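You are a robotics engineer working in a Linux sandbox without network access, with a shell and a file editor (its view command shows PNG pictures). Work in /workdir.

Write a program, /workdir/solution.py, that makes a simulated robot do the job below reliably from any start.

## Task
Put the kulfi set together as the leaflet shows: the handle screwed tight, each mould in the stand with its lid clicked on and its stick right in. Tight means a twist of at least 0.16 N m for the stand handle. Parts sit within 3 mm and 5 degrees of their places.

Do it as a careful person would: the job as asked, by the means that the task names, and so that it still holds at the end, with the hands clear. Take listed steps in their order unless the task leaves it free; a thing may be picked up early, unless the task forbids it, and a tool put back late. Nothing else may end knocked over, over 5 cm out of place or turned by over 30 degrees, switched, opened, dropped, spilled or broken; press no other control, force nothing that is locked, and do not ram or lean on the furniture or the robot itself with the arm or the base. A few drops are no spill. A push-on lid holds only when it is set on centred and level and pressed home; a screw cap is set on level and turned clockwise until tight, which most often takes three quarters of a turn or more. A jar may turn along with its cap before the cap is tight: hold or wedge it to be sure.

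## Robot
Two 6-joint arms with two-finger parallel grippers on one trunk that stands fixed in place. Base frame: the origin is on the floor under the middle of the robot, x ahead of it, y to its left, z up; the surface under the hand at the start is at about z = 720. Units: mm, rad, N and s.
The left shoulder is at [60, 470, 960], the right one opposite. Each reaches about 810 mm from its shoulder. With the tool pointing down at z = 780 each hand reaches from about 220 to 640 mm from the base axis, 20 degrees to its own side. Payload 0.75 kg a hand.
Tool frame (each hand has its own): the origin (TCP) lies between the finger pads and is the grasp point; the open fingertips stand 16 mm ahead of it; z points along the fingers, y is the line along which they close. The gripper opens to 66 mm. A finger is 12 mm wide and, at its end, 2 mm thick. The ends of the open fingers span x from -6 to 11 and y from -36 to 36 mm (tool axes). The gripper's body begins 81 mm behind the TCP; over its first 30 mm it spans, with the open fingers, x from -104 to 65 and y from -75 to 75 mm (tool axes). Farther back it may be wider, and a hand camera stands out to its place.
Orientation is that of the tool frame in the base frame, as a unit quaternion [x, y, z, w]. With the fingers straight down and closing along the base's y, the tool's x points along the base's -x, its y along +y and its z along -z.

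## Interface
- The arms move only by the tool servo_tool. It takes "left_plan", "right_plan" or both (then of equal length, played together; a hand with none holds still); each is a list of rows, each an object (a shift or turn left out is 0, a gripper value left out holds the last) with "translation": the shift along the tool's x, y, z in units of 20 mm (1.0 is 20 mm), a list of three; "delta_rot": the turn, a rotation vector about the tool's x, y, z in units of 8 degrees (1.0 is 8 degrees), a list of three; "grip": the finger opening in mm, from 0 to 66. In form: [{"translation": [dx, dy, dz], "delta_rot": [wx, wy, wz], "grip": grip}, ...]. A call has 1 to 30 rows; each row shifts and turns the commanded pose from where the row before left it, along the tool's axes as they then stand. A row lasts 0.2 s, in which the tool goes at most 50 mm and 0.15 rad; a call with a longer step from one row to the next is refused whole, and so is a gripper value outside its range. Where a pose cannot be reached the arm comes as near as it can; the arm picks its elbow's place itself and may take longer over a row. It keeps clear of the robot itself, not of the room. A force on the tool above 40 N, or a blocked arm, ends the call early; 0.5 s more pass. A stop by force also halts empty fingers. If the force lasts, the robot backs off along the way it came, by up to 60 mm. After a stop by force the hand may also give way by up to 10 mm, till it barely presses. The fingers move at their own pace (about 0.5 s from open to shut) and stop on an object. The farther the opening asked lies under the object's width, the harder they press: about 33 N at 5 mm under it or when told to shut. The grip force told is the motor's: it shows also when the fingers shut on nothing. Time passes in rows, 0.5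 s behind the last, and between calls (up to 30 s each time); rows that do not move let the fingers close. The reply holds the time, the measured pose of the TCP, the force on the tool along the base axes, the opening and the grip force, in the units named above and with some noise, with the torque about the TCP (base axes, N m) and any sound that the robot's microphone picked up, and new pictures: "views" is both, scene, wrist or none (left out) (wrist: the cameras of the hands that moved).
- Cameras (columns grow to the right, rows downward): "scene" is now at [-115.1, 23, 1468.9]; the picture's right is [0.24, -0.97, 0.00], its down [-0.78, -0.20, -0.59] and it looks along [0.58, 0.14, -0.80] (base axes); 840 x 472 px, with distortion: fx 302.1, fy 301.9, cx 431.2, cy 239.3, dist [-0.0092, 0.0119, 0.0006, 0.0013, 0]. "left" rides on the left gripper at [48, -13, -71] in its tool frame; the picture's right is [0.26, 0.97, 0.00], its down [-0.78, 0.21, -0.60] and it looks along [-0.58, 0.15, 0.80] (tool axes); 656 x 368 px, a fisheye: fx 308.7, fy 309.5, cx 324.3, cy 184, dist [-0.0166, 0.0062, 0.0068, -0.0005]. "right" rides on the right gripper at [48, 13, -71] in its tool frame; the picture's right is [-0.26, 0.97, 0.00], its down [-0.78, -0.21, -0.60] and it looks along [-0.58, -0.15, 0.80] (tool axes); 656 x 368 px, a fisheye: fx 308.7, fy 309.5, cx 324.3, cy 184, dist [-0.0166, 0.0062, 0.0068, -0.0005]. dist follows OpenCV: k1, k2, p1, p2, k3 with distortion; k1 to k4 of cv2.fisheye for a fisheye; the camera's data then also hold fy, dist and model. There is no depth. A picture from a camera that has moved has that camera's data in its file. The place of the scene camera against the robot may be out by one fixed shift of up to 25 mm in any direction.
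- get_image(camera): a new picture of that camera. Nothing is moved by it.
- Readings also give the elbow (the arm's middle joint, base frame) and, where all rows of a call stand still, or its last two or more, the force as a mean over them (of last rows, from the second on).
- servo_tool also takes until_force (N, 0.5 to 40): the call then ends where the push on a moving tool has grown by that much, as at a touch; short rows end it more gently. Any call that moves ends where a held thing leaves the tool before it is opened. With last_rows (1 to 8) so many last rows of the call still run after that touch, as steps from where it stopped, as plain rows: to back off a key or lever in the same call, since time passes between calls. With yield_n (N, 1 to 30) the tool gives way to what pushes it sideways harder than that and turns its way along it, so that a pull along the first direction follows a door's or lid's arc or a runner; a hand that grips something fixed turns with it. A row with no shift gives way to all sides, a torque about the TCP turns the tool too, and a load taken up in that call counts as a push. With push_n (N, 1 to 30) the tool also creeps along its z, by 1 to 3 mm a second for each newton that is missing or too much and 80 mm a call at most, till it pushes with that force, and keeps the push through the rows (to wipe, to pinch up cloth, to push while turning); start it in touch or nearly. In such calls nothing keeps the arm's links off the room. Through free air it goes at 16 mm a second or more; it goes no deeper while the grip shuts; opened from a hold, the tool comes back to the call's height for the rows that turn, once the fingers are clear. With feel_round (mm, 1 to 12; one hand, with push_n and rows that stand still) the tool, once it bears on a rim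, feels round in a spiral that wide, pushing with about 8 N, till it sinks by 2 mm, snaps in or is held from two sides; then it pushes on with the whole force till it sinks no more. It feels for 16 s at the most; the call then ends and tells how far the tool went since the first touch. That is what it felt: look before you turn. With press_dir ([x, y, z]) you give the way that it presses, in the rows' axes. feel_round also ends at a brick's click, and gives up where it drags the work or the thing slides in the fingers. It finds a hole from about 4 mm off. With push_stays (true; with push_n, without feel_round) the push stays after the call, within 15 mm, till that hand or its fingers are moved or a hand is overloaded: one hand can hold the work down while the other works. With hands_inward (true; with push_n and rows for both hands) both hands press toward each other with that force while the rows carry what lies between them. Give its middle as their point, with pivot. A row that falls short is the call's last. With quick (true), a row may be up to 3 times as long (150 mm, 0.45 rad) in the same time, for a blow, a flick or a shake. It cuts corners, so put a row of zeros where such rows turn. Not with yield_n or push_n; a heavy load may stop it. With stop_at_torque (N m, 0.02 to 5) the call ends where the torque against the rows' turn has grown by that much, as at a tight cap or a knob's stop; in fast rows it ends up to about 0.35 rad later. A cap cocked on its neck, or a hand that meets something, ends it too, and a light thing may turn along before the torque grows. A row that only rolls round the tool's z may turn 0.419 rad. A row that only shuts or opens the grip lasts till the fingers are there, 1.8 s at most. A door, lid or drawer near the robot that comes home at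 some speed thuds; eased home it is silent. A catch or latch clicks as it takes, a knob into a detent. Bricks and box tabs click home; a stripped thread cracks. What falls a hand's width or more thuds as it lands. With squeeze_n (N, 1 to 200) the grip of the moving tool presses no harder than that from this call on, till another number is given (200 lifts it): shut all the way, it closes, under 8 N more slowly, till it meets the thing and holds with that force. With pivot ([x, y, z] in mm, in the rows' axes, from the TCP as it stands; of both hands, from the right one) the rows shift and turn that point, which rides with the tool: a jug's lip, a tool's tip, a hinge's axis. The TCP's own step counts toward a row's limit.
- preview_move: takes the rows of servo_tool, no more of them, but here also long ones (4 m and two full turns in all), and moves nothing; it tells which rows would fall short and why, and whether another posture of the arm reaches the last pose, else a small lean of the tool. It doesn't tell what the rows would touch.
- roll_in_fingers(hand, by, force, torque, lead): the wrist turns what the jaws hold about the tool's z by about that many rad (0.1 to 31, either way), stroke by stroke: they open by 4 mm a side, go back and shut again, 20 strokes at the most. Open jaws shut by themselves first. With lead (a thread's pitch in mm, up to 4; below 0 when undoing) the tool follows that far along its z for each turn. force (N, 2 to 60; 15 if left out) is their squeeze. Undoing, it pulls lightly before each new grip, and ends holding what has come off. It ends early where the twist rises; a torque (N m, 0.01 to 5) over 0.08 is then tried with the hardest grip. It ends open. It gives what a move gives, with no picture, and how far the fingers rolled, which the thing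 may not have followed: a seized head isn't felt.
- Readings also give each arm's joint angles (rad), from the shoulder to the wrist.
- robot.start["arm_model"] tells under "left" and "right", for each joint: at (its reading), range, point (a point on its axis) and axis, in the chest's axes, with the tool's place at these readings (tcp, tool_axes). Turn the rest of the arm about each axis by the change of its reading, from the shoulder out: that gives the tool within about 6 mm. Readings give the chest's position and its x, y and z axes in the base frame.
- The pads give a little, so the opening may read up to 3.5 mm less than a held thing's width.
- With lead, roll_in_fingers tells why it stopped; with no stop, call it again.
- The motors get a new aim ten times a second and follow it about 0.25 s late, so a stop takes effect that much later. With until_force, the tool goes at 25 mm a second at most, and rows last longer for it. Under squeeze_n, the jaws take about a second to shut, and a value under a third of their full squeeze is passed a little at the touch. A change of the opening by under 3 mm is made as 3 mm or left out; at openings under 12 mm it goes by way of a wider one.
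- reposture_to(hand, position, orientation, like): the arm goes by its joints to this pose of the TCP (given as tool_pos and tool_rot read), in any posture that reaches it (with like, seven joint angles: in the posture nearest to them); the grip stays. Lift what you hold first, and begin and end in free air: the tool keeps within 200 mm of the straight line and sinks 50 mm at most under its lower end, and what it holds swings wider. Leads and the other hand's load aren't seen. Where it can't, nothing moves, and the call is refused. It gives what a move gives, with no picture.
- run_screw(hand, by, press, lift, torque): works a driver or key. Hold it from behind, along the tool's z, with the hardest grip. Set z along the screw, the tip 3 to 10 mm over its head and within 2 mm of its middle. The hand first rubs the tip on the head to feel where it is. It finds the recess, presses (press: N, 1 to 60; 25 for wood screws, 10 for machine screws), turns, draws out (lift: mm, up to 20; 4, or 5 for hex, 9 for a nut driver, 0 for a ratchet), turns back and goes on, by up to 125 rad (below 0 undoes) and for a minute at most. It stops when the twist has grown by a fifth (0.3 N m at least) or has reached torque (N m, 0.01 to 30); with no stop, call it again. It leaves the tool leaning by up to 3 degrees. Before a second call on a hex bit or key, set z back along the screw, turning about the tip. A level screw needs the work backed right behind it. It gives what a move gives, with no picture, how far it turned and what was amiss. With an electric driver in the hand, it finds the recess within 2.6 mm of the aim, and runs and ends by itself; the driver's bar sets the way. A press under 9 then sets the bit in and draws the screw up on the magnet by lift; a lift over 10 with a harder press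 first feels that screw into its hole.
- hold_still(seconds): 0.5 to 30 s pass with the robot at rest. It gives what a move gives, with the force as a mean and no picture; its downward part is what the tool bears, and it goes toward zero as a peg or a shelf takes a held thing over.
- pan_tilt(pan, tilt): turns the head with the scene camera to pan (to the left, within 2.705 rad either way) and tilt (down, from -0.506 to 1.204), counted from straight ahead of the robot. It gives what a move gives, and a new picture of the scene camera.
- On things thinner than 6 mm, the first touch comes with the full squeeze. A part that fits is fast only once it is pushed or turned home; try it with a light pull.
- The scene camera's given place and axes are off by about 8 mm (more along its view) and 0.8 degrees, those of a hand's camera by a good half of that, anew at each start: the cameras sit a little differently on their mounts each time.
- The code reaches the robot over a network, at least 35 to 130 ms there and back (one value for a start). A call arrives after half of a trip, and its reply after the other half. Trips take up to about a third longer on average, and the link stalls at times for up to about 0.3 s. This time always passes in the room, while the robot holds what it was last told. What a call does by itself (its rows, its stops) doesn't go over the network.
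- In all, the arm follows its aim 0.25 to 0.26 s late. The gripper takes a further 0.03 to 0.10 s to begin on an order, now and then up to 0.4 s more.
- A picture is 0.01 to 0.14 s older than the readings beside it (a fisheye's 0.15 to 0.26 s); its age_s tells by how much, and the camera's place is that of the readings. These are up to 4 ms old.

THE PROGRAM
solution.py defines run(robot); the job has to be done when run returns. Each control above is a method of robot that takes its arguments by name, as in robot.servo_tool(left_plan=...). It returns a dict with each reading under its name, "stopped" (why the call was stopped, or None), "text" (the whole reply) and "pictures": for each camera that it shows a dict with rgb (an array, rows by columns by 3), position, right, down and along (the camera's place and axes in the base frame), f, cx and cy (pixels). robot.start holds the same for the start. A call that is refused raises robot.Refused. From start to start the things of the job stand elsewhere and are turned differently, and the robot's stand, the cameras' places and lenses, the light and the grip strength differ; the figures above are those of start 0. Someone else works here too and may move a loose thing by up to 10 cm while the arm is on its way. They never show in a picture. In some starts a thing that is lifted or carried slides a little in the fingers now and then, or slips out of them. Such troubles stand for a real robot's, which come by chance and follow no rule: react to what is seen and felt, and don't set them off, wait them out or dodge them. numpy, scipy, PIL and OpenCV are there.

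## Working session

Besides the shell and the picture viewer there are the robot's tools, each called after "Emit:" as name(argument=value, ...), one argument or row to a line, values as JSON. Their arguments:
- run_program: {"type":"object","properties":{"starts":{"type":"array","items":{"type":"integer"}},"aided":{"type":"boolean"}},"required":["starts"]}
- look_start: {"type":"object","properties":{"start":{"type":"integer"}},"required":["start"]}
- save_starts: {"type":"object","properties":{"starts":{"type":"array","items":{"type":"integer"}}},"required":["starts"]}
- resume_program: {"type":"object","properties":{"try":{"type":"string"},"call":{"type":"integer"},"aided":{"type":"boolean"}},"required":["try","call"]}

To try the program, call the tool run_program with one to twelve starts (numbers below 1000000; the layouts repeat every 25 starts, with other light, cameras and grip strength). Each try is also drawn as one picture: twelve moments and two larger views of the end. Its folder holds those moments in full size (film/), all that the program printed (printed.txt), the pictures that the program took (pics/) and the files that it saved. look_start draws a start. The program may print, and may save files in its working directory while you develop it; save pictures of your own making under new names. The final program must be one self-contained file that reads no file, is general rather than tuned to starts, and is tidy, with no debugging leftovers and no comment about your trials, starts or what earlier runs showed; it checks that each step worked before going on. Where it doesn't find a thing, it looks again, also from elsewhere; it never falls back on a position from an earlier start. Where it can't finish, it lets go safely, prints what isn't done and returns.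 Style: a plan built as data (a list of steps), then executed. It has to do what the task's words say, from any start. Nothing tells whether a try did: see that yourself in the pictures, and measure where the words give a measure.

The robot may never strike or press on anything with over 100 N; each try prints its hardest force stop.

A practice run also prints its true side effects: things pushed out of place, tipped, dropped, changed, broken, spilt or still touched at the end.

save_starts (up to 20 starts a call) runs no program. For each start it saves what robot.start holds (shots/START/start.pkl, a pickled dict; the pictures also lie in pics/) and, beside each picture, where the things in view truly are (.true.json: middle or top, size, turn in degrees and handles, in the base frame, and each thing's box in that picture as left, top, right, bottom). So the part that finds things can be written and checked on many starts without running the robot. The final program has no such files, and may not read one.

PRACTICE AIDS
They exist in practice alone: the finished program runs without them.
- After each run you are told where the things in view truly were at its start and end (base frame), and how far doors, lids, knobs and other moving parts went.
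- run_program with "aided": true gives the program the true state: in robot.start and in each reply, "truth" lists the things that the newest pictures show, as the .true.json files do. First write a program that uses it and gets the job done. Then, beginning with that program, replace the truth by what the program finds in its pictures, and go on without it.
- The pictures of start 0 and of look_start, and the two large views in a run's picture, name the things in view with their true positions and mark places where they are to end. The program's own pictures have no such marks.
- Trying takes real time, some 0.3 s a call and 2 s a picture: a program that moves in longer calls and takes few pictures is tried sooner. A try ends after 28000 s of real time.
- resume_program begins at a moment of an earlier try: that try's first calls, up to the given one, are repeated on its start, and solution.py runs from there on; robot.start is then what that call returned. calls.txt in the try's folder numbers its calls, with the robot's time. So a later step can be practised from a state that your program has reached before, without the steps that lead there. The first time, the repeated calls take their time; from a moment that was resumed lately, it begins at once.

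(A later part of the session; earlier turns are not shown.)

```bash
cd /workdir && cat src/job.py
```

```text
from survey import *  #dev
# ---------------------------------------------------------------- the job

Joint = namedtuple("Joint", "base entry depth")
Way = namedtuple("Way", "cost arm thing lean heading")

ON_STAND = (MOULD, LID, STICK)
EASY = 1.2
SCREW_REACH = 555.0
STAND_WEIGHT = 5.0
TIGHT, WELL_TIGHT = 0.17, 0.24


def lean_cost(lean):
    return 1.5 * (lean - 0.15) ** 2 + 2 * max(0.0, -lean)


class Job(Survey):
    def __init__(self, robot):
        super().__init__(robot)
        self.stacks = [[] for _ in SEATS]

    def loose(self, kind):
        return [thing for thing in self.all_of(kind) if not thing.rides_on(self.stand.frame)]

    def open_joints(self, kind):
        """The joints that a thing of that kind can go into next, by the number of their seat."""
        if kind is HANDLE:
            return {None: Joint(self.stand, STUD_TOP * UP, 9.5)}
        joints = {}
        for number, (seat, stack) in enumerate(zip(SEATS, self.stacks)):
            if len(stack) == ON_STAND.index(kind):
                joints[number] = (Joint(self.stand, seat + RING_TOP * UP, RING_TOP - SEAT_TOP) if kind is MOULD else
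                                  Joint(stack[-1], MOULD_HEIGHT * UP, LID_OVERLAP) if kind is LID else
                                  Joint(stack[-1], LID_HEIGHT * UP, STICK_SHOULDER))
        return joints

    def best_put(self, arm, kind, lean, without=()):
        """The least effort to fit a thing held with that lean, with its heading and seat."""
        best = (np.inf, 0.0, None)
        for number, joint in self.open_joints(kind).items():
            space = self.space(without=[*without] + [joint.base] * (joint.base is not self.stand))
            home = pose(apply(joint.base.at, joint.entry) - joint.depth * UP)
            cost, heading = self.best_heading(arm, space, kind, home, lean, joint.depth + 22)
            if cost < best[0]:
                best = (cost, heading, number)
        return best

    def ways_to_pick(self, things):
        return [Way(cost + lean_cost(lean), arm, thing, lean, heading)
                for thing in things for space in [self.space(without=[thing])] for arm in self.arms for lean in LEANS
                for cost, heading in [self.best_heading(arm, space, thing.kind, thing.at, lean, self.rise(thing))]
                if np.isfinite(cost)]

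    def rise(self, thing):
        return 52.0 if thing.kind is STICK else 25.0

    def choose(self, kind):
        """The easiest way to pick up a thing of that kind so that it can be fitted; the stand is moved if need be."""
        for moves_left in (2, 1, 0):
            picks = self.ways_to_pick(self.loose(kind))
            if not picks:
                raise Trouble("no hand can get at a %s" % kind.name)
            puts = {key: self.best_put(key[0], kind, key[1])[0] for key in {(way.arm, way.lean) for way in picks}}
            best = min(picks, key=lambda way: way.cost + puts[way.arm, way.lean])
            print("CHOOSE", kind.name, best.arm.hand, "lean %.0f pick %.1f put %.1f" % (np.degrees(best.lean), best.cost, puts[best.arm, best.lean]))  #dev
            easiest = min(picks, key=lambda way: way.cost)
            if best.cost + puts[best.arm, best.lean] < (easiest.cost + EASY if moves_left == 2 else np.inf):
                return best
            if moves_left:
                self.bring_stand(self.seat_cost(easiest.arm, kind))
        raise Trouble("no hand can bring a %s to its place" % kind.name)

    # ------------------------------------------------------------ moving the stand

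    def seat_cost(self, arm, kind):
        """How awkward the open seats are for an arm, as a function of the stand's pose."""
        seats = np.array([SEATS[n] if n is not None else 0 * UP for n in self.open_joints(kind)])

        def cost(T):
            outward, to_shoulder = (seats @ T[:3, :3].T)[:, :2], (SHOULDER[arm.hand] - apply(T, seats))[:, :2]
            distance = np.linalg.norm(to_shoulder, axis=1)
            facing = (outward * to_shoulder).sum(1) / (RING_SPACING * distance)
            each = np.maximum(np.abs(distance - 440) - 70, 0) / 40 + 4 * np.maximum(-0.3 - facing, 0)
            return each.min() + np.minimum(each, 4).mean()
        return cost

    def stand_places(self, cost):
        """Poses for the stand, the best first, each with how high to carry it there and what is in the way."""
        here, choices = self.stand.at, []
        others = [t for t in self.things if not t.rides_on(self.stand.frame) and t.at[2, 3] < TABLE_Z + 60]
        clouds = [apply(t.at, t.kind.cloud)[::3] for t in others]
        points, owner = np.vstack(clouds), np.repeat(np.arange(len(others)), [len(c) for c in clouds])
        shifts = [0 * UP] + [r * spoke for r in (25, 50, 80, 110, 145, 180, 220, 260, 310) for spoke in spokes(24)]
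        candidates = [np.r_[shift, 0, 0, turn] for shift in shifts for turn in np.radians(np.arange(-180, 181, 15))
                      if self.on_table(here[:3, 3] + shift, 95.0)]
        ranked = sorted(((cost(nudge(here, d)) + np.linalg.norm(d[:3]) / 250 + 0.15 * abs(d[5]), i)
                         for i, d in enumerate(candidates)))
        for base, i in ranked:
            if len(choices) > 40 and base > sorted(c[0] for c in choices)[40]:
                break
            poses = between(here, nudge(here, candidates[i]), 30.0, 0.3)
            gaps = np.array([np.abs(apply(inv(T), points)[:, :2]).max(1) - PLATE for T in poses])
            swept = {others[k] for k in owner[gaps.min(0) < 7]}
            blocking = {others[k] for k in owner[gaps[-1] < 14]} | {t for t in swept if t.kind is not LID}
            if all(t.kind in (MOULD, LID, HANDLE) for t in blocking):
                lift = 38.0 if swept - blocking else 10.0
                choices.append((base + 2.5 * len(blocking) + lift / 30, candidates[i], lift, blocking))
        return [choice[1:] for choice in sorted(choices, key=lambda choice: choice[0])]

    def bring_stand(self, cost):
        """Carry the stand, by its stud or its handle, to where the cost is least."""
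        stand = self.stand
        grip = self.handle if self.handle.rides_on(stand.frame) else stand
        for change, lift, blocking in self.stand_places(cost):
            if np.linalg.norm(change[:3]) < 30 and abs(change[5]) < 0.3:
                return
            if self.way_to_carry(grip, change, lift, blocking):
                break
        else:
            return
        path = [nudge(stand.at, change * share) for share in np.linspace(0, 1, 9)]
        print("STAND", stand.at[:2, 3], change[[0, 1, 5]], lift, [t.kind.name for t in blocking])  #dev
        for thing in blocking:
            self.set_aside(thing, path)
        way = self.way_to_carry(grip, change, lift, ())
        if not way:
            raise Trouble("no hand can get at the stand")
        self.carry_stand(way, change, lift)

    def way_to_carry(self, grip, change, lift, without):
        space, ways = self.space(without=[grip, *without]), []
        rest = self.space(without=[t for t in self.things if t.rides_on(self.stand.frame)] + [*without])
        for arm in self.arms:
            for lean in LEANS[1:-1] if not arm.held else ():
                for heading in bearing(arm.hand, grip.at[:3, 3]) + TURNS:
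                    first = grasp_pose(grip.kind, grip.at, heading, lean)
                    last = grasp_pose(grip.kind, shifted(grip.at, change[:3]), heading + change[5], lean)
                    if max(wrist_reach(arm.hand, first), wrist_reach(arm.hand, last)) < EASY_REACH:
                        cost = effort(arm.hand, first, 20) + effort(arm.hand, last, 20) + lean_cost(lean)
                        ways.append(Way(cost, arm, grip, lean, heading))
        for way in sorted(ways, key=lambda way: way.cost)[:25]:
            poses = [grasp_pose(grip.kind, shifted(grip.at, share * change[:3]), way.heading + share * change[5], way.lean)
                     for share in np.linspace(0, 1, 9)]
            width = grip.kind.grip_width + FINGER_ROOM
            moving = [shifted(T, lift * UP) for T in poses] + [poses[-1], backed(poses[-1], 60)]
            if (space.least(way.arm, [poses[0], backed(poses[0], 30), backed(poses[0], 70)], width) > 4
                    and rest.least(way.arm, moving, width) > 8
                    and np.abs(np.diff([solve(way.arm.hand, T) for T in poses], axis=0)).max() < 1):
                return way
        return None

    def carry_stand(self, way, change, lift):
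        arm, grip, stand = way.arm, way.thing, self.stand
        poses = [grasp_pose(grip.kind, shifted(grip.at, share * change[:3]), way.heading + share * change[5], way.lean)
                 for share in np.linspace(0, 1, 9)]
        self.pick(arm, grip, way.heading, way.lean, poses)
        start, hold, sag = stand.at, inv(stand.at) @ arm.at, arm.sag
        arm.sag = sag + arm.give(STAND_WEIGHT * UP)
        arm.settle(0 * UP, arm.at[:3, 3] + lift * UP, 4.0, 2.5, 3)
        self.state(arm, "lifted")  #dev
        arm.move(*[shifted(nudge(start, change * share), lift * UP) @ hold for share in np.linspace(0, 1, 5)], step=12.0)
        self.state(arm, "carried")  #dev
        arm.sag = sag
        arm.move(nudge(start, change) @ hold, step=3.0, free=False)
        arm.creep(0 * UP, (nudge(start, change) @ hold)[:3, 3] - UP, free=False)
        self.state(arm, "down")  #dev
        end = inv(self.world.table.at) @ arm.at @ inv(hold)
        yaw = np.arctan2(end[1, 0], end[0, 0])
        stand.frame.reset(self.world.table, pose(end[:3, 3] * (1, 1, 0), rot_z(yaw)), 3 * SLID)
        arm.grip(grip.kind.grip_width + FINGER_ROOM)
        arm.move(backed(arm.at, 60), step=10.0, rest=2)
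        self.confirm(arm, stand)

    def confirm(self, arm, thing):
        """See a thing from where a hand camera is, or else from elsewhere."""
        if not self.look(arm, thing)[0] and not self.inspect(thing):
            raise self.lose(thing, "is not where it was left")
        print("  ", self.true(thing))  #dev

    def set_aside(self, thing, path):
        """Move a thing to a free spot of the table, away from the stand's path."""
        ways = self.ways_to_pick([thing])
        if not ways:
            raise Trouble("no hand can get at the %s that is in the way" % thing.kind.name)
        way = min(ways, key=lambda way: way.cost)
        self.take(way)
        self.put_down(way.arm, path)

    def put_down(self, arm, path=()):
        thing, kind = arm.held, arm.held.kind
        lean = held_lean(thing)
        space = self.space(without=[thing])
        taken = np.vstack([space.balls[:-1, :2]] + [apply(T, STAND.cloud[::8])[:, :2] for T in path])
        spots = [SHOULDER[arm.hand] * (1, 1, 0) + TABLE_Z * UP + r * spoke for r in range(330, 560, 30) for spoke in spokes(72)]
        ranked = sorted((max(0.0, 80 - room) / 20 + np.linalg.norm(spot - thing.at[:3, 3]) / 200, i)
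                        for i, spot in enumerate(spots) if self.on_table(spot, 60.0)
                        for room in [np.linalg.norm(taken - spot[:2], axis=1).min()] if room > kind.radius + 20)
        for _, i in ranked[:30]:
            cost, heading = self.best_heading(arm, space, kind, pose(spots[i]), lean, 25.0)
            if cost < 3 * EASY:
                break
        else:
            raise Trouble("there is no room on the table for the %s" % kind.name)
        foot = spots[i] + (self.world.table.at[2, 3] - TABLE_Z) * UP
        self.go_to_work(arm, [upright_pose(thing.frame.T, foot + up * UP, hand_axes(heading, lean)) for up in (20, 0)])
        self.check_hold(arm)
        arm.move(upright_pose(thing.frame.T, foot + 7 * UP, hand_axes(heading, lean)), step=5.0)
        arm.creep(thing.frame.T[:3, 3], foot - 0.5 * UP, free=False)
        self.let_go(arm, self.world.table)
        thing.frame.reset(self.world.table, pose(thing.frame.T[:3, 3] * (1, 1, 0)), 2 * SLID)
        self.confirm(arm, thing)

    # ------------------------------------------------------------ fitting the parts

    def take(self, way):
        self.pick(way.arm, way.thing, way.heading, way.lean)
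        self.take_along(way.arm, way.thing)
        way.arm.move(shifted(way.arm.at, self.rise(way.thing) * UP), step=10.0, rest=2)
        self.check_hold(way.arm)

    def fit(self, kind):
        """Bring one more thing of that kind into its joint."""
        if not any(arm.held for arm in self.arms):
            self.take(self.choose(kind))
        arm = next(arm for arm in self.arms if arm.held)
        thing, watcher, lean = arm.held, self.other(arm), held_lean(arm.held)
        cost, heading, number = self.best_put(arm, kind, lean, [thing])
        if not np.isfinite(cost):
            raise Trouble("the %s cannot be fitted the way it is held" % kind.name)
        joint = self.open_joints(kind)[number]

        def foot(height):
            return apply(joint.base.at, joint.entry) + height * UP

        def held_at(height):
            return upright_pose(thing.frame.T, foot(height), hand_axes(heading, lean))

        self.go_to_work(arm, [held_at(22), held_at(-joint.depth)])
        self.check_hold(arm)
        self.watch(watcher, foot(3), [backed(held_at(-joint.depth), 60), held_at(-joint.depth), held_at(8)], [thing])
        self.see(watcher, thing)
        arm.move(held_at(11), step=5.0)
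        arm.creep(thing.frame.T[:3, 3], foot(5))
        self.see(watcher, thing)
        arm.settle(thing.frame.T[:3, 3], foot(2.5), 0.8, 1.5, 4)
        self.lower(arm, foot, joint.depth - 3 * (kind is STICK))
        if kind is LID:
            self.click(arm, foot(0), hand_axes(heading, lean))
        self.let_go(arm, joint.base.frame)
        thing.frame.reset(joint.base.frame, pose(joint.entry - joint.depth * UP), 0.6 * LOOSE)
        for part in [self.stand] + (self.stacks[number] if number is not None else []):
            self.doubt(part, 0.4)
        self.confirm(watcher, thing)
        off = thing.frame.T[:3, 3] - joint.entry + joint.depth * UP
        print("FITTED", kind.name, number, off, thing.frame.T[:2, 2], "t", self.robot.t)  #dev
        if np.linalg.norm(off) > 2.8 or thing.frame.T[2, 2] < np.cos(0.08):
            raise Trouble("the %s does not sit in its place" % kind.name)
        if number is not None:
            self.stacks[number].append(thing)

    def see(self, arm, thing):
        """Make sure of where a thing is against the stand."""
        stand_seen, seen = self.look(arm, self.stand, thing)
        if stand_seen is False:
            raise self.lose(self.stand, "is not where it was")
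        if not seen and thing.kind is not MOULD:
            self.used_views.append(arm.camera.at[:3, 3])
            raise Trouble("the %s is not to be seen at the stand" % thing.kind.name)

    def lower(self, arm, foot, depth):
        """Let the held thing down into its joint, giving up where it is held up."""
        thing = arm.held
        for height in [h for h in (-1.5, -6, -12, -22, -36, -52) if h > 2 - depth] + [-depth]:
            arm.creep(thing.frame.T[:3, 3], foot(height), free=False)
            print("    lower", height, thing.at[:3, 3] - foot(0), arm.force)  #dev
            if thing.at[2, 3] - foot(height)[2] > 4.5:
                arm.move(shifted(arm.at, (20 - height) * UP), step=8.0)
                raise Trouble("the %s does not go in" % thing.kind.name)

    def click(self, arm, middle, axes):
        """Press the held lid down, harder and harder, until it snaps."""
        lid, self.heard, trim = arm.held, "", 0 * UP
        for force in (5, 9, 13, 17, 21, 25, 29, 33):
            off = (middle - lid.at[:3, 3]) * (1, 1, 0)
            trim = np.clip(trim + 0.5 * off, -3, 3)
            stopped = arm.press(upright_pose(lid.frame.T, lid.at[:3, 3] + off + trim, axes), LID.pad, force)
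            print("    press", force, lid.at[:3, 3] - middle, lid.at[:2, 2] * 57.3, arm.force)  #dev
            if stopped or "snap" in self.heard:
                break
        arm.press(upright_pose(lid.frame.T, np.r_[middle[:2], lid.at[2, 3]], axes), LID.pad, 0)
        if "snap" not in self.heard:
            print("NO SNAP")  #dev

    # ------------------------------------------------------------ the handle

    def screwing_arm(self, point):
        return min(self.arms, key=lambda arm: np.linalg.norm((point - SHOULDER[arm.hand])[:2]))

    def place_stand(self):
        """See to it that the stand is where the handle can be set on and turned from above."""
        ways = self.ways_to_pick([self.handle])
        if not ways:
            raise Trouble("no hand can get at the handle")
        setter = min(ways, key=lambda way: way.cost).arm

        def reach(arm, T):
            return np.linalg.norm((T[:3, 3] - SHOULDER[arm.hand])[:2])

        def shortfall(T):
            return max(0.0, reach(self.screwing_arm(T[:3, 3]), T) - SCREW_REACH, reach(setter, T) - 690)

        if shortfall(self.stand.at) > 10:
            later = self.seat_cost(setter, MOULD)
            self.bring_stand(lambda T: 5 * shortfall(T) + later(T))

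    def screw(self):
        stand, handle = self.stand, self.handle
        arm = self.screwing_arm(stand.at[:3, 3])
        watcher = self.other(arm)

        def on_knob(roll):
            return grasp_pose(HANDLE, pose(apply(handle.at, 117 * UP) - 117 * UP),
                              bearing(arm.hand, stand.at[:3, 3]) - roll, 0.0)

        sweep = [on_knob(roll) for roll in np.linspace(-2.8, 2.8, 7)]
        self.go_to_work(arm, [backed(on_knob(-2.75), 45)] + sweep, HANDLE.grip_width + FINGER_ROOM)
        self.watch(watcher, apply(stand.at, 80 * UP), sweep, [handle, stand])
        running, stopped, twist = [0.15], None, 0.0
        for _ in range(14):
            self.see(watcher, handle)
            print("  foot", handle.frame.T[:3, 3], "twist %.2f" % twist, self.true(handle), self.true(stand))  #dev
            if twist > TIGHT and handle.frame.T[2, 3] < HUB_TOP + 1.5:
                return arm.move(backed(arm.at, 45), step=10.0, rest=2)
            arm.move(on_knob(-2.75), step=10.0)
            arm.settle(HANDLE.pad, apply(handle.at, HANDLE.grip_height * UP), 0.9, 2.5, 3)
            arm.grip(0)
            if stopped:
                stopped, twist = None, self.tighten(arm, on_knob(-2.75), np.median(running))
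            else:
                arm.press(on_knob(-2.75), HANDLE.pad, 8)
                stopped = arm.roll(5.5, 0.3, rest=3, stop_at_torque=0.12)
                running += [] if stopped else [arm.twist]
            self.state(arm, "rolled %s" % bool(stopped))  #dev
            arm.press(arm.at, HANDLE.pad, 0)
            arm.grip(HANDLE.grip_width + FINGER_ROOM)
            arm.roll(-2.75 - arm.joints[5])
            stand.frame.loosen(SLID * (2, 2, 1, 1, 1, 5))
            handle.frame.reset(stand.frame, pose(handle.frame.T[2, 3] * UP), (0.2, 0.2, 1.0, 0.005, 0.005, 1e-4))
        raise Trouble("the handle does not get tight")

    def tighten(self, arm, T, running):
        """Turn on in small steps while pressing the stand down; returns the twist beyond that of free running."""
        arm.press(T, HANDLE.pad, 14)
        twists = []
        while len(twists) < 3 or (len(twists) < 18 and 0.04 < np.median(twists[-3:]) < WELL_TIGHT):
            arm.roll(0.04, rest=3)
            twists.append(arm.twist - running)
        print("TWIST running %.2f" % running, np.array(twists))  #dev
        return max(np.median(twists[i:i + 3]) for i in range(len(twists) - 2))

    # ------------------------------------------------------------ after trouble

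    def recover(self):
        """Free the hands that hold nothing, and find again what has got lost."""
        for arm in self.arms:
            if arm.held and arm.width < arm.held.kind.grip_width - 5.5:
                print(self.lose(arm.held, "has slipped out of the fingers"))
            if not arm.held and arm.width < 5:
                arm.grip(30)
        self.survey()

    def wake(self):
        for arm in self.arms:
            arm.stay()


# ---------------------------------------------------------------- the plan

Step = namedtuple("Step", "goal action arguments")
ATTEMPTS = 6

PLAN = ([Step("get the arms ready", Job.wake, ()),
         Step("find the parts", Job.survey, ()),
         Step("have the stand within reach", Job.place_stand, ()),
         Step("set the handle on the stand", Job.fit, (HANDLE,)),
         Step("screw the handle tight", Job.screw, ())]
        + [Step(goal % number, Job.fit, (kind,))
           for kind, goal in ((MOULD, "put mould %d in the stand"), (LID, "click lid %d on"), (STICK, "put stick %d in"))
           for number in range(1, kind.count + 1)]
        + [Step("take the hands clear", Job.park_both, ())])


def carry_out(job, step):
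    """Do one step, starting it again after trouble; tells whether it got done."""
    job.used_views.clear()
    for attempt in range(ATTEMPTS):
        try:
            if attempt:
                job.recover()
            step.action(job, *step.arguments)
            return True
        except (Trouble, job.robot.Refused) as trouble:
            print("TROUBLE", job.robot.n, "t", job.robot.t, end=" ")  #dev
            print("%s: %s" % (step.goal, trouble))
    return False


def run(robot):
    robot = Counted(robot)  #dev
    job = Job(robot)
    for done, step in enumerate(PLAN):
        checkpoint(job, "s%02d" % done)  #dev
        if not carry_out(job, step):
            print("Not done:", "; ".join(step.goal for step in PLAN[done:]))
            return
    print("The kulfi set is put together.")
```

```bash
cd /workdir && cat src/moves.py src/survey.py src/eyes.py
```

```text
from eyes import *  #dev
# ---------------------------------------------------------------- choosing poses, picking up and setting down

LEANS = np.radians([-12, 0, 12, 24, 35, 45, 55, 65, 75])
TURNS = np.radians([0, -15, 15, -30, 30, -45, 45, -60, 60, -80, 80, -100, 100, -125, 125, -150, 150])
FINGER_ROOM = 20.0


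def bearing(hand, point):
    return np.arctan2(*(point - SHOULDER[hand])[1::-1])


def grasp_pose(kind, T, heading, lean):
    """The tool pose that holds a thing of that kind standing at T."""
    R = align(UP, T[:3, 2]) @ hand_axes(heading, lean)
    return pose(apply(T, kind.grip_height * UP) - R @ kind.pad, R)


def backed(T, distance):
    """A tool pose drawn back and up."""
    return shifted(T, distance * unit(0.5 * UP - T[:3, 2]))


def upright_pose(held, foot, axes):
    """The tool pose, turned least from axes, at which a thing held at that pose stands upright on foot."""
    R = align(axes @ held[:3, 2], UP) @ axes
    return pose(foot - R @ held[:3, 3], R)


def held_lean(thing):
    """The lean at which the tool holds a thing upright."""
    return np.arctan2(-thing.frame.T[0, 2], -thing.frame.T[2, 2])


def effort(hand, T, gap):
    """How much speaks against working at a tool pose with that clearance."""
    if gap < 4:
        return np.inf
    q = solve(hand, T)
    return (max(0.0, 16 - gap) ** 2 / 40 + max(0.0, wrist_reach(hand, T) - 540) / 40 + max(0.0, 0.5 - q[4]) * 4
            + 2 * (q[3] * np.sin(q[4])) ** 2 + 0.2 * q[3] ** 2 + 0.1 * q[5] ** 2)


class Hands(Bench):
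    def __init__(self, robot):
        super().__init__(robot)
        self.used_views = []

    def travel(self, arm, target, width=None):
        """Go to a tool pose by a free way, and set empty fingers to that width there."""
        goal = inverse(arm.hand, target)
        if goal is None:
            raise NoWay("a place is out of the %s arm's reach" % arm.hand)
        if np.abs(target - arm.at).max() > 0.01:
            load = arm.held and (arm.held.kind, arm.held.frame.T)
            corners = route(self.space(arm), arm, arm.joints, goal, arm.width, load)
            pace = 35.0 if load else 55.0
            arm.track([q for a, b in zip(corners, corners[1:]) for q in [*joint_steps(a, b, pace), b]], rest=2)
        if width is not None and abs(width - arm.width) > 3:
            arm.grip(width)

    def park(self, arm):
        side = np.sign(SHOULDER[arm.hand][1])
        self.travel(arm, pose(SHOULDER[arm.hand] + (260, 80 * side, 60), hand_axes(0.0, 0.0)))

    def park_both(self):
        with suppress(NoWay):
            self.park(self.arms[1])
        for arm in self.arms:
            self.park(arm)

    def go_to_work(self, arm, poses, width=None):
        """Travel to the first of some tool poses; the other arm is parked if it is in the way of any."""
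        other = self.other(arm)
        space = Space([], [arm_cloud(other.hand, other.joints, other.width)])
        if min(space.clearance(arm, solve(arm.hand, T), OPEN) for T in poses) > 0:
            with suppress(NoWay):
                return self.travel(arm, poses[0], width)
        try:
            self.park(other)
            self.travel(arm, poses[0], width)
        except NoWay:
            self.park_both()
            self.travel(arm, poses[0], width)

    def view_pose(self, arm, point, heading, lean, distance):
        R, mount = hand_axes(heading, lean), arm.camera.T
        return pose(point - R @ (mount[:3, 3] + distance * unit(mount[:3, 2] - 0.12 * mount[:3, 1])), R)

    def watch(self, arm, point, busy=(), besides=()):
        """Bring an arm's camera to where it sees a point well, clear of the other arm's busy poses."""
        worker = self.other(arm)
        space = self.space(arm, balls=[arm_cloud(worker.hand, solve(worker.hand, T), OPEN) for T in busy])
        marks = np.vstack([point + 20 * spokes(8), point + np.outer((0, 5, 10, 20), UP)])
        solids = [(t.kind.shape, t.at) for t in self.things if t not in besides]
        solids += [(shape, busy[-1] if busy else worker.at) for shape in (BODY, finger_solids(30))]
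        choices = []
        for T in [arm.at] + [self.view_pose(arm, point, bearing(arm.hand, point) + turn, lean, distance)
                             for turn in TURNS[[0, 3, 4, 7, 8, 9, 10]] for lean in (-0.15, 0.1, 0.35, 0.6)
                             for distance in (180, 230, 290, 360, 440)]:
            eye, along = (T @ arm.camera.T)[:3, [3, 2]].T
            sight, distance = unit(point - eye), np.linalg.norm(point - eye)
            cost = effort(arm.hand, T, space.least(arm, [T], OPEN) - 12)
            if np.isfinite(cost) and sight @ along > 0.95 and distance < 450:
                hidden = hidden_by([(shape, shifted(at, -eye), 0.0) for shape, at in solids + [(finger_solids(OPEN), T)]],
                                   marks - eye).mean()
                same_way = abs(sight @ (busy[-1] @ worker.camera.T)[:3, 2]) if busy else 0.0
                used = sum(sight @ unit(point - place) > 0.93 for place in self.used_views)
                choices.append((0.3 * cost + 6 * hidden + distance / 120 + same_way ** 2 + 3 * used
                                + 0.4 * (np.abs(T - arm.at).max() > 0.01), T))
        for _, T in sorted(choices, key=lambda choice: choice[0])[:12]:
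            with suppress(NoWay):
                return self.travel(arm, T, OPEN)
        raise NoWay("the %s camera finds no place to look from" % arm.hand)

    def inspect(self, thing, arms=None):
        """Go and look at a thing, from two places if need be; tells whether it is there."""
        point = apply(thing.at, 0.6 * thing.kind.height * UP)
        free = [arm for arm in arms or self.arms if not arm.held]
        arm = min(free, key=lambda arm: np.linalg.norm(point - SHOULDER[arm.hand]))
        for _ in range(2):
            try:
                self.watch(arm, point, besides=[thing])
            except NoWay:
                self.park_both()
                self.watch(arm, point, besides=[thing])
            if self.look(arm, thing)[0]:
                return True
            self.used_views.append(arm.camera.at[:3, 3])
        return False

    def lose(self, thing, reason):
        """Forget where a thing is; returns the trouble to raise."""
        thing.found = thing.seen = False
        thing.frame.reset(self.world.table, pose(R=thing.at[:3, :3] if thing is self.stand else np.eye(3)), FIXED)
        for arm in self.arms:
            arm.held = None if arm.held is thing else arm.held
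        return Trouble("the %s %s" % (thing.kind.name, reason))

    def best_heading(self, arm, space, kind, T, lean, rise):
        """The least effort, and its heading, to hold a thing standing at T and to come and go there."""
        best = (np.inf, 0.0)
        for heading in bearing(arm.hand, T[:3, 3]) + TURNS:
            grasp = grasp_pose(kind, T, heading, lean)
            if wrist_reach(arm.hand, grasp) < EASY_REACH and effort(arm.hand, grasp, np.inf) < best[0]:
                poses = [grasp, backed(grasp, 30), backed(grasp, 70), shifted(grasp, rise * UP)]
                gap = space.least(arm, poses, kind.grip_width + FINGER_ROOM)
                best = min(best, (effort(arm.hand, grasp, gap), heading))
        return best

    def pick(self, arm, thing, heading, lean, later=()):
        """Go to a thing, looking at it on the way, and shut the fingers on it."""
        kind = thing.kind

        def grasp():
            return grasp_pose(kind, thing.at, heading, lean)

        self.go_to_work(arm, [backed(grasp(), 70), grasp(), *later], min(OPEN, kind.grip_width + FINGER_ROOM))
        for distance in (28, 0):
            if not self.look(arm, thing)[0]:
                raise self.lose(thing, "is not where it was")
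            arm.move(backed(grasp(), distance + 3 * (kind.pad is PAD_END)), step=10.0, rest=2)
        self.look(arm, thing)
        arm.settle(kind.pad, apply(grasp(), kind.pad), 1.0, 1.2, 3)
        arm.grip(0)
        if abs(arm.width - kind.grip_width + 1.5) > 3.5:
            raise self.lose(thing, "did not come between the fingers")

    def take_along(self, arm, thing):
        """Let a thing ride in the shut fingers, which have centred it between them."""
        held = inv(arm.at) @ thing.at
        axis = unit(held[:3, 2] * (1, 0, 1))
        middle = apply(held, thing.kind.grip_height * UP) * (1, 0, 1)
        centred = pose(middle - thing.kind.grip_height * axis, align(held[:3, 2], axis) @ held[:3, :3])
        thing.frame.reset(arm.tool, centred, IN_FINGERS, thing.kind.grip_height)
        arm.held = thing

    def check_hold(self, arm):
        thing = arm.held
        self.doubt(thing, 0.5)
        if arm.width < thing.kind.grip_width - 5.5 or self.look(arm, thing)[0] is False:
            raise self.lose(thing, "is no longer in the fingers")

    def let_go(self, arm, onto):
        thing, arm.held = arm.held, None
        thing.frame.attach(onto, FIXED)
        arm.grip(min(OPEN, thing.kind.grip_width + FINGER_ROOM))
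        arm.move(backed(arm.at, 60), step=10.0, rest=2)
from moves import *  #dev
# ---------------------------------------------------------------- finding the things

HEAD_TILT = 0.9
HEAD_DOUBT = np.repeat([14.0, 0.012], 3)
SEARCH_PLACES = [(330, 250), (560, 250), (280, 0), (480, 0), (330, 480), (560, 480), (680, 100)]


class Survey(Hands):
    def __init__(self, robot):
        super().__init__(robot)
        self.head = self.table_view = self.table_top = None
        self.places = table_grid((300, 600), (-400, 400), 4)
        self.stand_views = dict.fromkeys(HANDS, 0)

    def beyond_table(self, points):
        """By how many pixels points lie outside the table top as the head camera sees it."""
        return (self.table_view.pixels(points) @ self.table_top[:, :2].T + self.table_top[:, 2]).max(1)

    def on_table(self, point, radius):
        return self.beyond_table(point + radius * spokes(12)).max() < 0

    def view_from_head(self):
        self.park_both()
        if self.head is None:
            self.read(self.robot.pan_tilt(pan=0.0, tilt=HEAD_TILT))
        picture = Picture(self.robot.get_image(camera="scene")["pictures"]["scene"])
        self.head = self.head or Frame(self.world, None, picture.given, HEAD_DOUBT)
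        self.table_view = Overview(picture, self.head, self.places)
        self.table_top = self.table_view.table_top()
        grid = table_grid((150, 1000), (-800, 800), 4)
        self.places = grid[self.beyond_table(grid) < 15]
        return self.table_view

    def overviews(self):
        """Views of the table: from the head, then from the hands at one place after the other."""
        yield self.view_from_head()
        for x, y in SEARCH_PLACES:
            for arm in [arm for arm in self.arms if not arm.held]:
                with suppress(NoWay):
                    self.watch(arm, np.array([x, y * np.sign(SHOULDER[arm.hand][1]), TABLE_Z]))
                    picture = Picture(self.robot.get_image(camera=arm.hand)["pictures"][arm.hand])
                    yield Overview(picture, arm.camera, self.places)

    def note(self, view, thing, T):
        """Take in that a view shows a thing at T."""
        T = shifted(T, -TABLE_Z * UP)
        if thing is self.stand:
            T = min((T @ pose(R=rot_z(k * np.pi / 2)) for k in range(4)), key=lambda T: -T[:3, 0] @ thing.frame.T[:3, 0])
        tilt = 0.03 if thing.kind is STICK else 1e-3
        doubt = (300, 300, 0.05, tilt, tilt, 0.04 if thing is self.stand else 1e-4)
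        thing.frame.reset(self.world.table, T, doubt)
        X, J, cov = self.world.expect(view.camera, thing.frame)
        offset = thing.kind.grip_height * X[:3, 2]
        ray = unit(X[:3, 3] + offset)
        across = (np.eye(3) - np.outer(ray, ray)) @ carried(offset)[:3] / 3.0
        self.world.learn(J, cov, np.zeros(6), across.T @ across)
        thing.found, thing.seen = True, not thing.kind.support

    def explained(self, view, kind, T):
        """Whether what looks like a thing of that kind at T is a part of one that is already known."""
        eye, point = view.camera.at[:3, 3], apply(T, [kind.grip_height * UP])
        solids = [(t.kind.shape, shifted(t.at, -eye), 4.0) for t in self.things if t.kind.support and t is not self.stand]
        on_stand = self.stand.found and np.abs(apply(inv(self.stand.at), T[:3, 3])[:2]).max() < PLATE
        return bool(kind.support and (on_stand or hidden_by(solids, 1.3 * (point - eye))[0]))

    def calibrate(self):
        """Learn the errors of each arm and its camera by looking at the stand from several sides."""
        for arm in sorted(self.arms, key=lambda arm: np.linalg.norm(self.stand.at[:3, 3] - SHOULDER[arm.hand])):
            while self.stand_views[arm.hand] < 3:
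                self.stand_views[arm.hand] += 1
                self.inspect(self.stand, [arm])
                self.used_views.append(arm.camera.at[:3, 3])
        self.used_views.clear()

    def survey(self):
        """Find all that is not found yet, and make sure of each with a hand camera."""
        views, candidates = self.overviews(), {}
        while not all(thing.seen for thing in self.inventory):
            for thing in self.inventory:
                while candidates.get(thing.kind) and not thing.found:
                    score, T = candidates[thing.kind].pop()
                    if score > 0.2 and not self.explained(view, thing.kind, T):
                        self.note(view, thing, T)
                        print("  spot", thing.kind.name, "%.2f" % score, self.true(thing))  #dev
            unsure = [thing for thing in self.things if not thing.seen]
            if unsure:
                unsure[0].found = self.inspect(unsure[0])
                if self.stand.seen:
                    self.calibrate()
            elif not all(thing.found for thing in self.inventory):
                missing = [thing.kind for thing in self.inventory if not thing.found]
                view = next(views, None)
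                if view is None:
                    raise Trouble("a %s cannot be found" % missing[0].name)
                candidates = {kind: sorted((hit for look in kind.looks for hit in view.spot(look, self.places, kind.count + 3)),
                                           key=lambda hit: hit[0]) for kind in set(missing)}
from room import *  #dev
# ---------------------------------------------------------------- keeping track with the hand cameras

# Doubt about a pose, in its parent's axes: three shifts and three turns.
SLID = np.array([1.0, 1.0, 0.01, 1e-4, 1e-4, 0.03])
IN_FINGERS = np.array([1.0, 0.3, 1.0, 0.012, 0.03, 0.012])
LOOSE = np.array([1.0, 1.0, 1.0, 0.015, 0.015, 1e-4])


class Bench:
    """The arms, the things before them and what has been heard."""

    def __init__(self, robot):
        self.robot, self.world, self.heard = robot, World(), ""
        self.inventory = [Thing(self.world, kind) for kind in KINDS for _ in range(kind.count)]
        self.stand, self.handle = self.inventory[:2]
        self.arms = [Arm(robot, self.world, hand, self.read) for hand in HANDS]
        self.finger_views = dict.fromkeys(HANDS, 0)

    def read(self, reply):
        for arm in self.arms:
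            arm.read(reply)
        self.heard += str(reply.get("heard") or "")
        self.dev_read(reply)  #dev

    def other(self, arm):
        return self.arms[1 - self.arms.index(arm)]

    @property
    def things(self):
        """The things whose places are known."""
        return [t for t in self.inventory if t.found and (self.stand.found or not t.rides_on(self.stand.frame))]

    def all_of(self, kind):
        return [thing for thing in self.things if thing.kind is kind]

    def space(self, arm=None, without=(), balls=()):
        """The things that stay where they are and, given an arm, the other arm; over all that may be anywhere."""
        riding = [t for t in self.things if arm and t.rides_on(arm.tool)]
        balls = [*balls] + [arm_cloud(a.hand, a.joints, a.width) for a in self.arms if arm and a is not arm]
        unsure = [apply(t.at, t.kind.cloud)[:, 2].max() + 25 for t in self.inventory
                  if t.kind.support and not (t.seen and t in self.things)]
        return Space([t for t in self.things if t not in without and t not in riding], balls, max([TABLE_Z] + unsure))

    def blockers(self, camera, thing):
        back = inv(camera)
        hands = [(shape, back @ arm.at, 1.0) for arm in self.arms for shape in (finger_solids(round(arm.width)), BODY)
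                 if shape is not BODY or np.linalg.norm(arm.camera.at[:3, 3] - camera[:3, 3]) > 1]
        return hands + [(t.kind.shape, back @ t.at, 0.3) for t in self.things if t is not thing]

    def recognise(self, picture, camera, thing, extra=0.0):
        """Take in where a picture shows a thing: True, False if it is not there, None if it cannot tell."""
        T, J, cov = self.world.expect(camera, thing.frame)
        fit = locate(picture, thing.kind.shape, T, cov, self.blockers(camera.at, thing), 8 if thing.kind is STAND else 4)
        if not fit or fit.count < (120 if thing.kind is STAND else 22):
            return None
        found = camera.at @ fit.T
        twin = any(np.linalg.norm(found[:3, 3] - t.at[:3, 3]) < 2 * thing.kind.radius
                   for t in self.all_of(thing.kind) if t is not thing)
        good = bool(fit.support > thing.kind.support + extra and fit.surprise < 30 and not twin)
        self.dev_fit(picture, thing, fit, good)  #dev
        if good:
            thing.seen = True
            self.world.learn(J, cov, difference(fit.T, T), fit.information)
        return good

    def search(self, picture, camera, thing):
        """Like recognise, with more and more doubt about the place while the thing is not found."""
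        seen = self.recognise(picture, camera, thing)
        for scale in (3, 10):
            if seen is False:
                cov = self.world.cov.copy()
                self.doubt(thing, scale)
                seen = bool(self.recognise(picture, camera, thing, 0.04))
                if not seen:
                    self.world.cov = cov
        return seen

    def doubt(self, thing, scale=1.0):
        held = isinstance(thing.frame.parent, Tool)
        flat = thing.frame.parent is self.world.table and thing.kind is not STICK
        thing.frame.loosen(scale * (IN_FINGERS if held else SLID if flat else LOOSE), thing.kind.grip_height)

    def look(self, arm, *wanted):
        """Take a picture with a hand camera; tells for each wanted thing whether it was seen."""
        picture = Picture(self.robot.get_image(camera=arm.hand)["pictures"][arm.hand])
        self.dev_picture(picture, arm)  #dev
        if self.finger_views[arm.hand] < 4 and arm.width > 60:
            self.finger_views[arm.hand] += 1
            T, J, cov = self.world.expect(arm.camera, arm.tool)
            fit = locate(picture, finger_edges(arm.width), T, cov, [])
            if fit and fit.support > 0.6:
                self.world.learn(J, cov, difference(fit.T, T), fit.information)
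        seen = {}
        for thing in sorted(self.things, key=lambda t: (t.kind is not STAND, t not in wanted)):
            if thing in wanted:
                seen[thing] = self.search(picture, arm.camera, thing)
            elif thing.kind.support and np.linalg.norm(thing.at[:3, 3] - arm.camera.at[:3, 3]) < 400:
                self.recognise(picture, arm.camera, thing, 0.03)
        self.dev_looked(arm, wanted)  #dev
        return [seen.get(thing) for thing in wanted]
```

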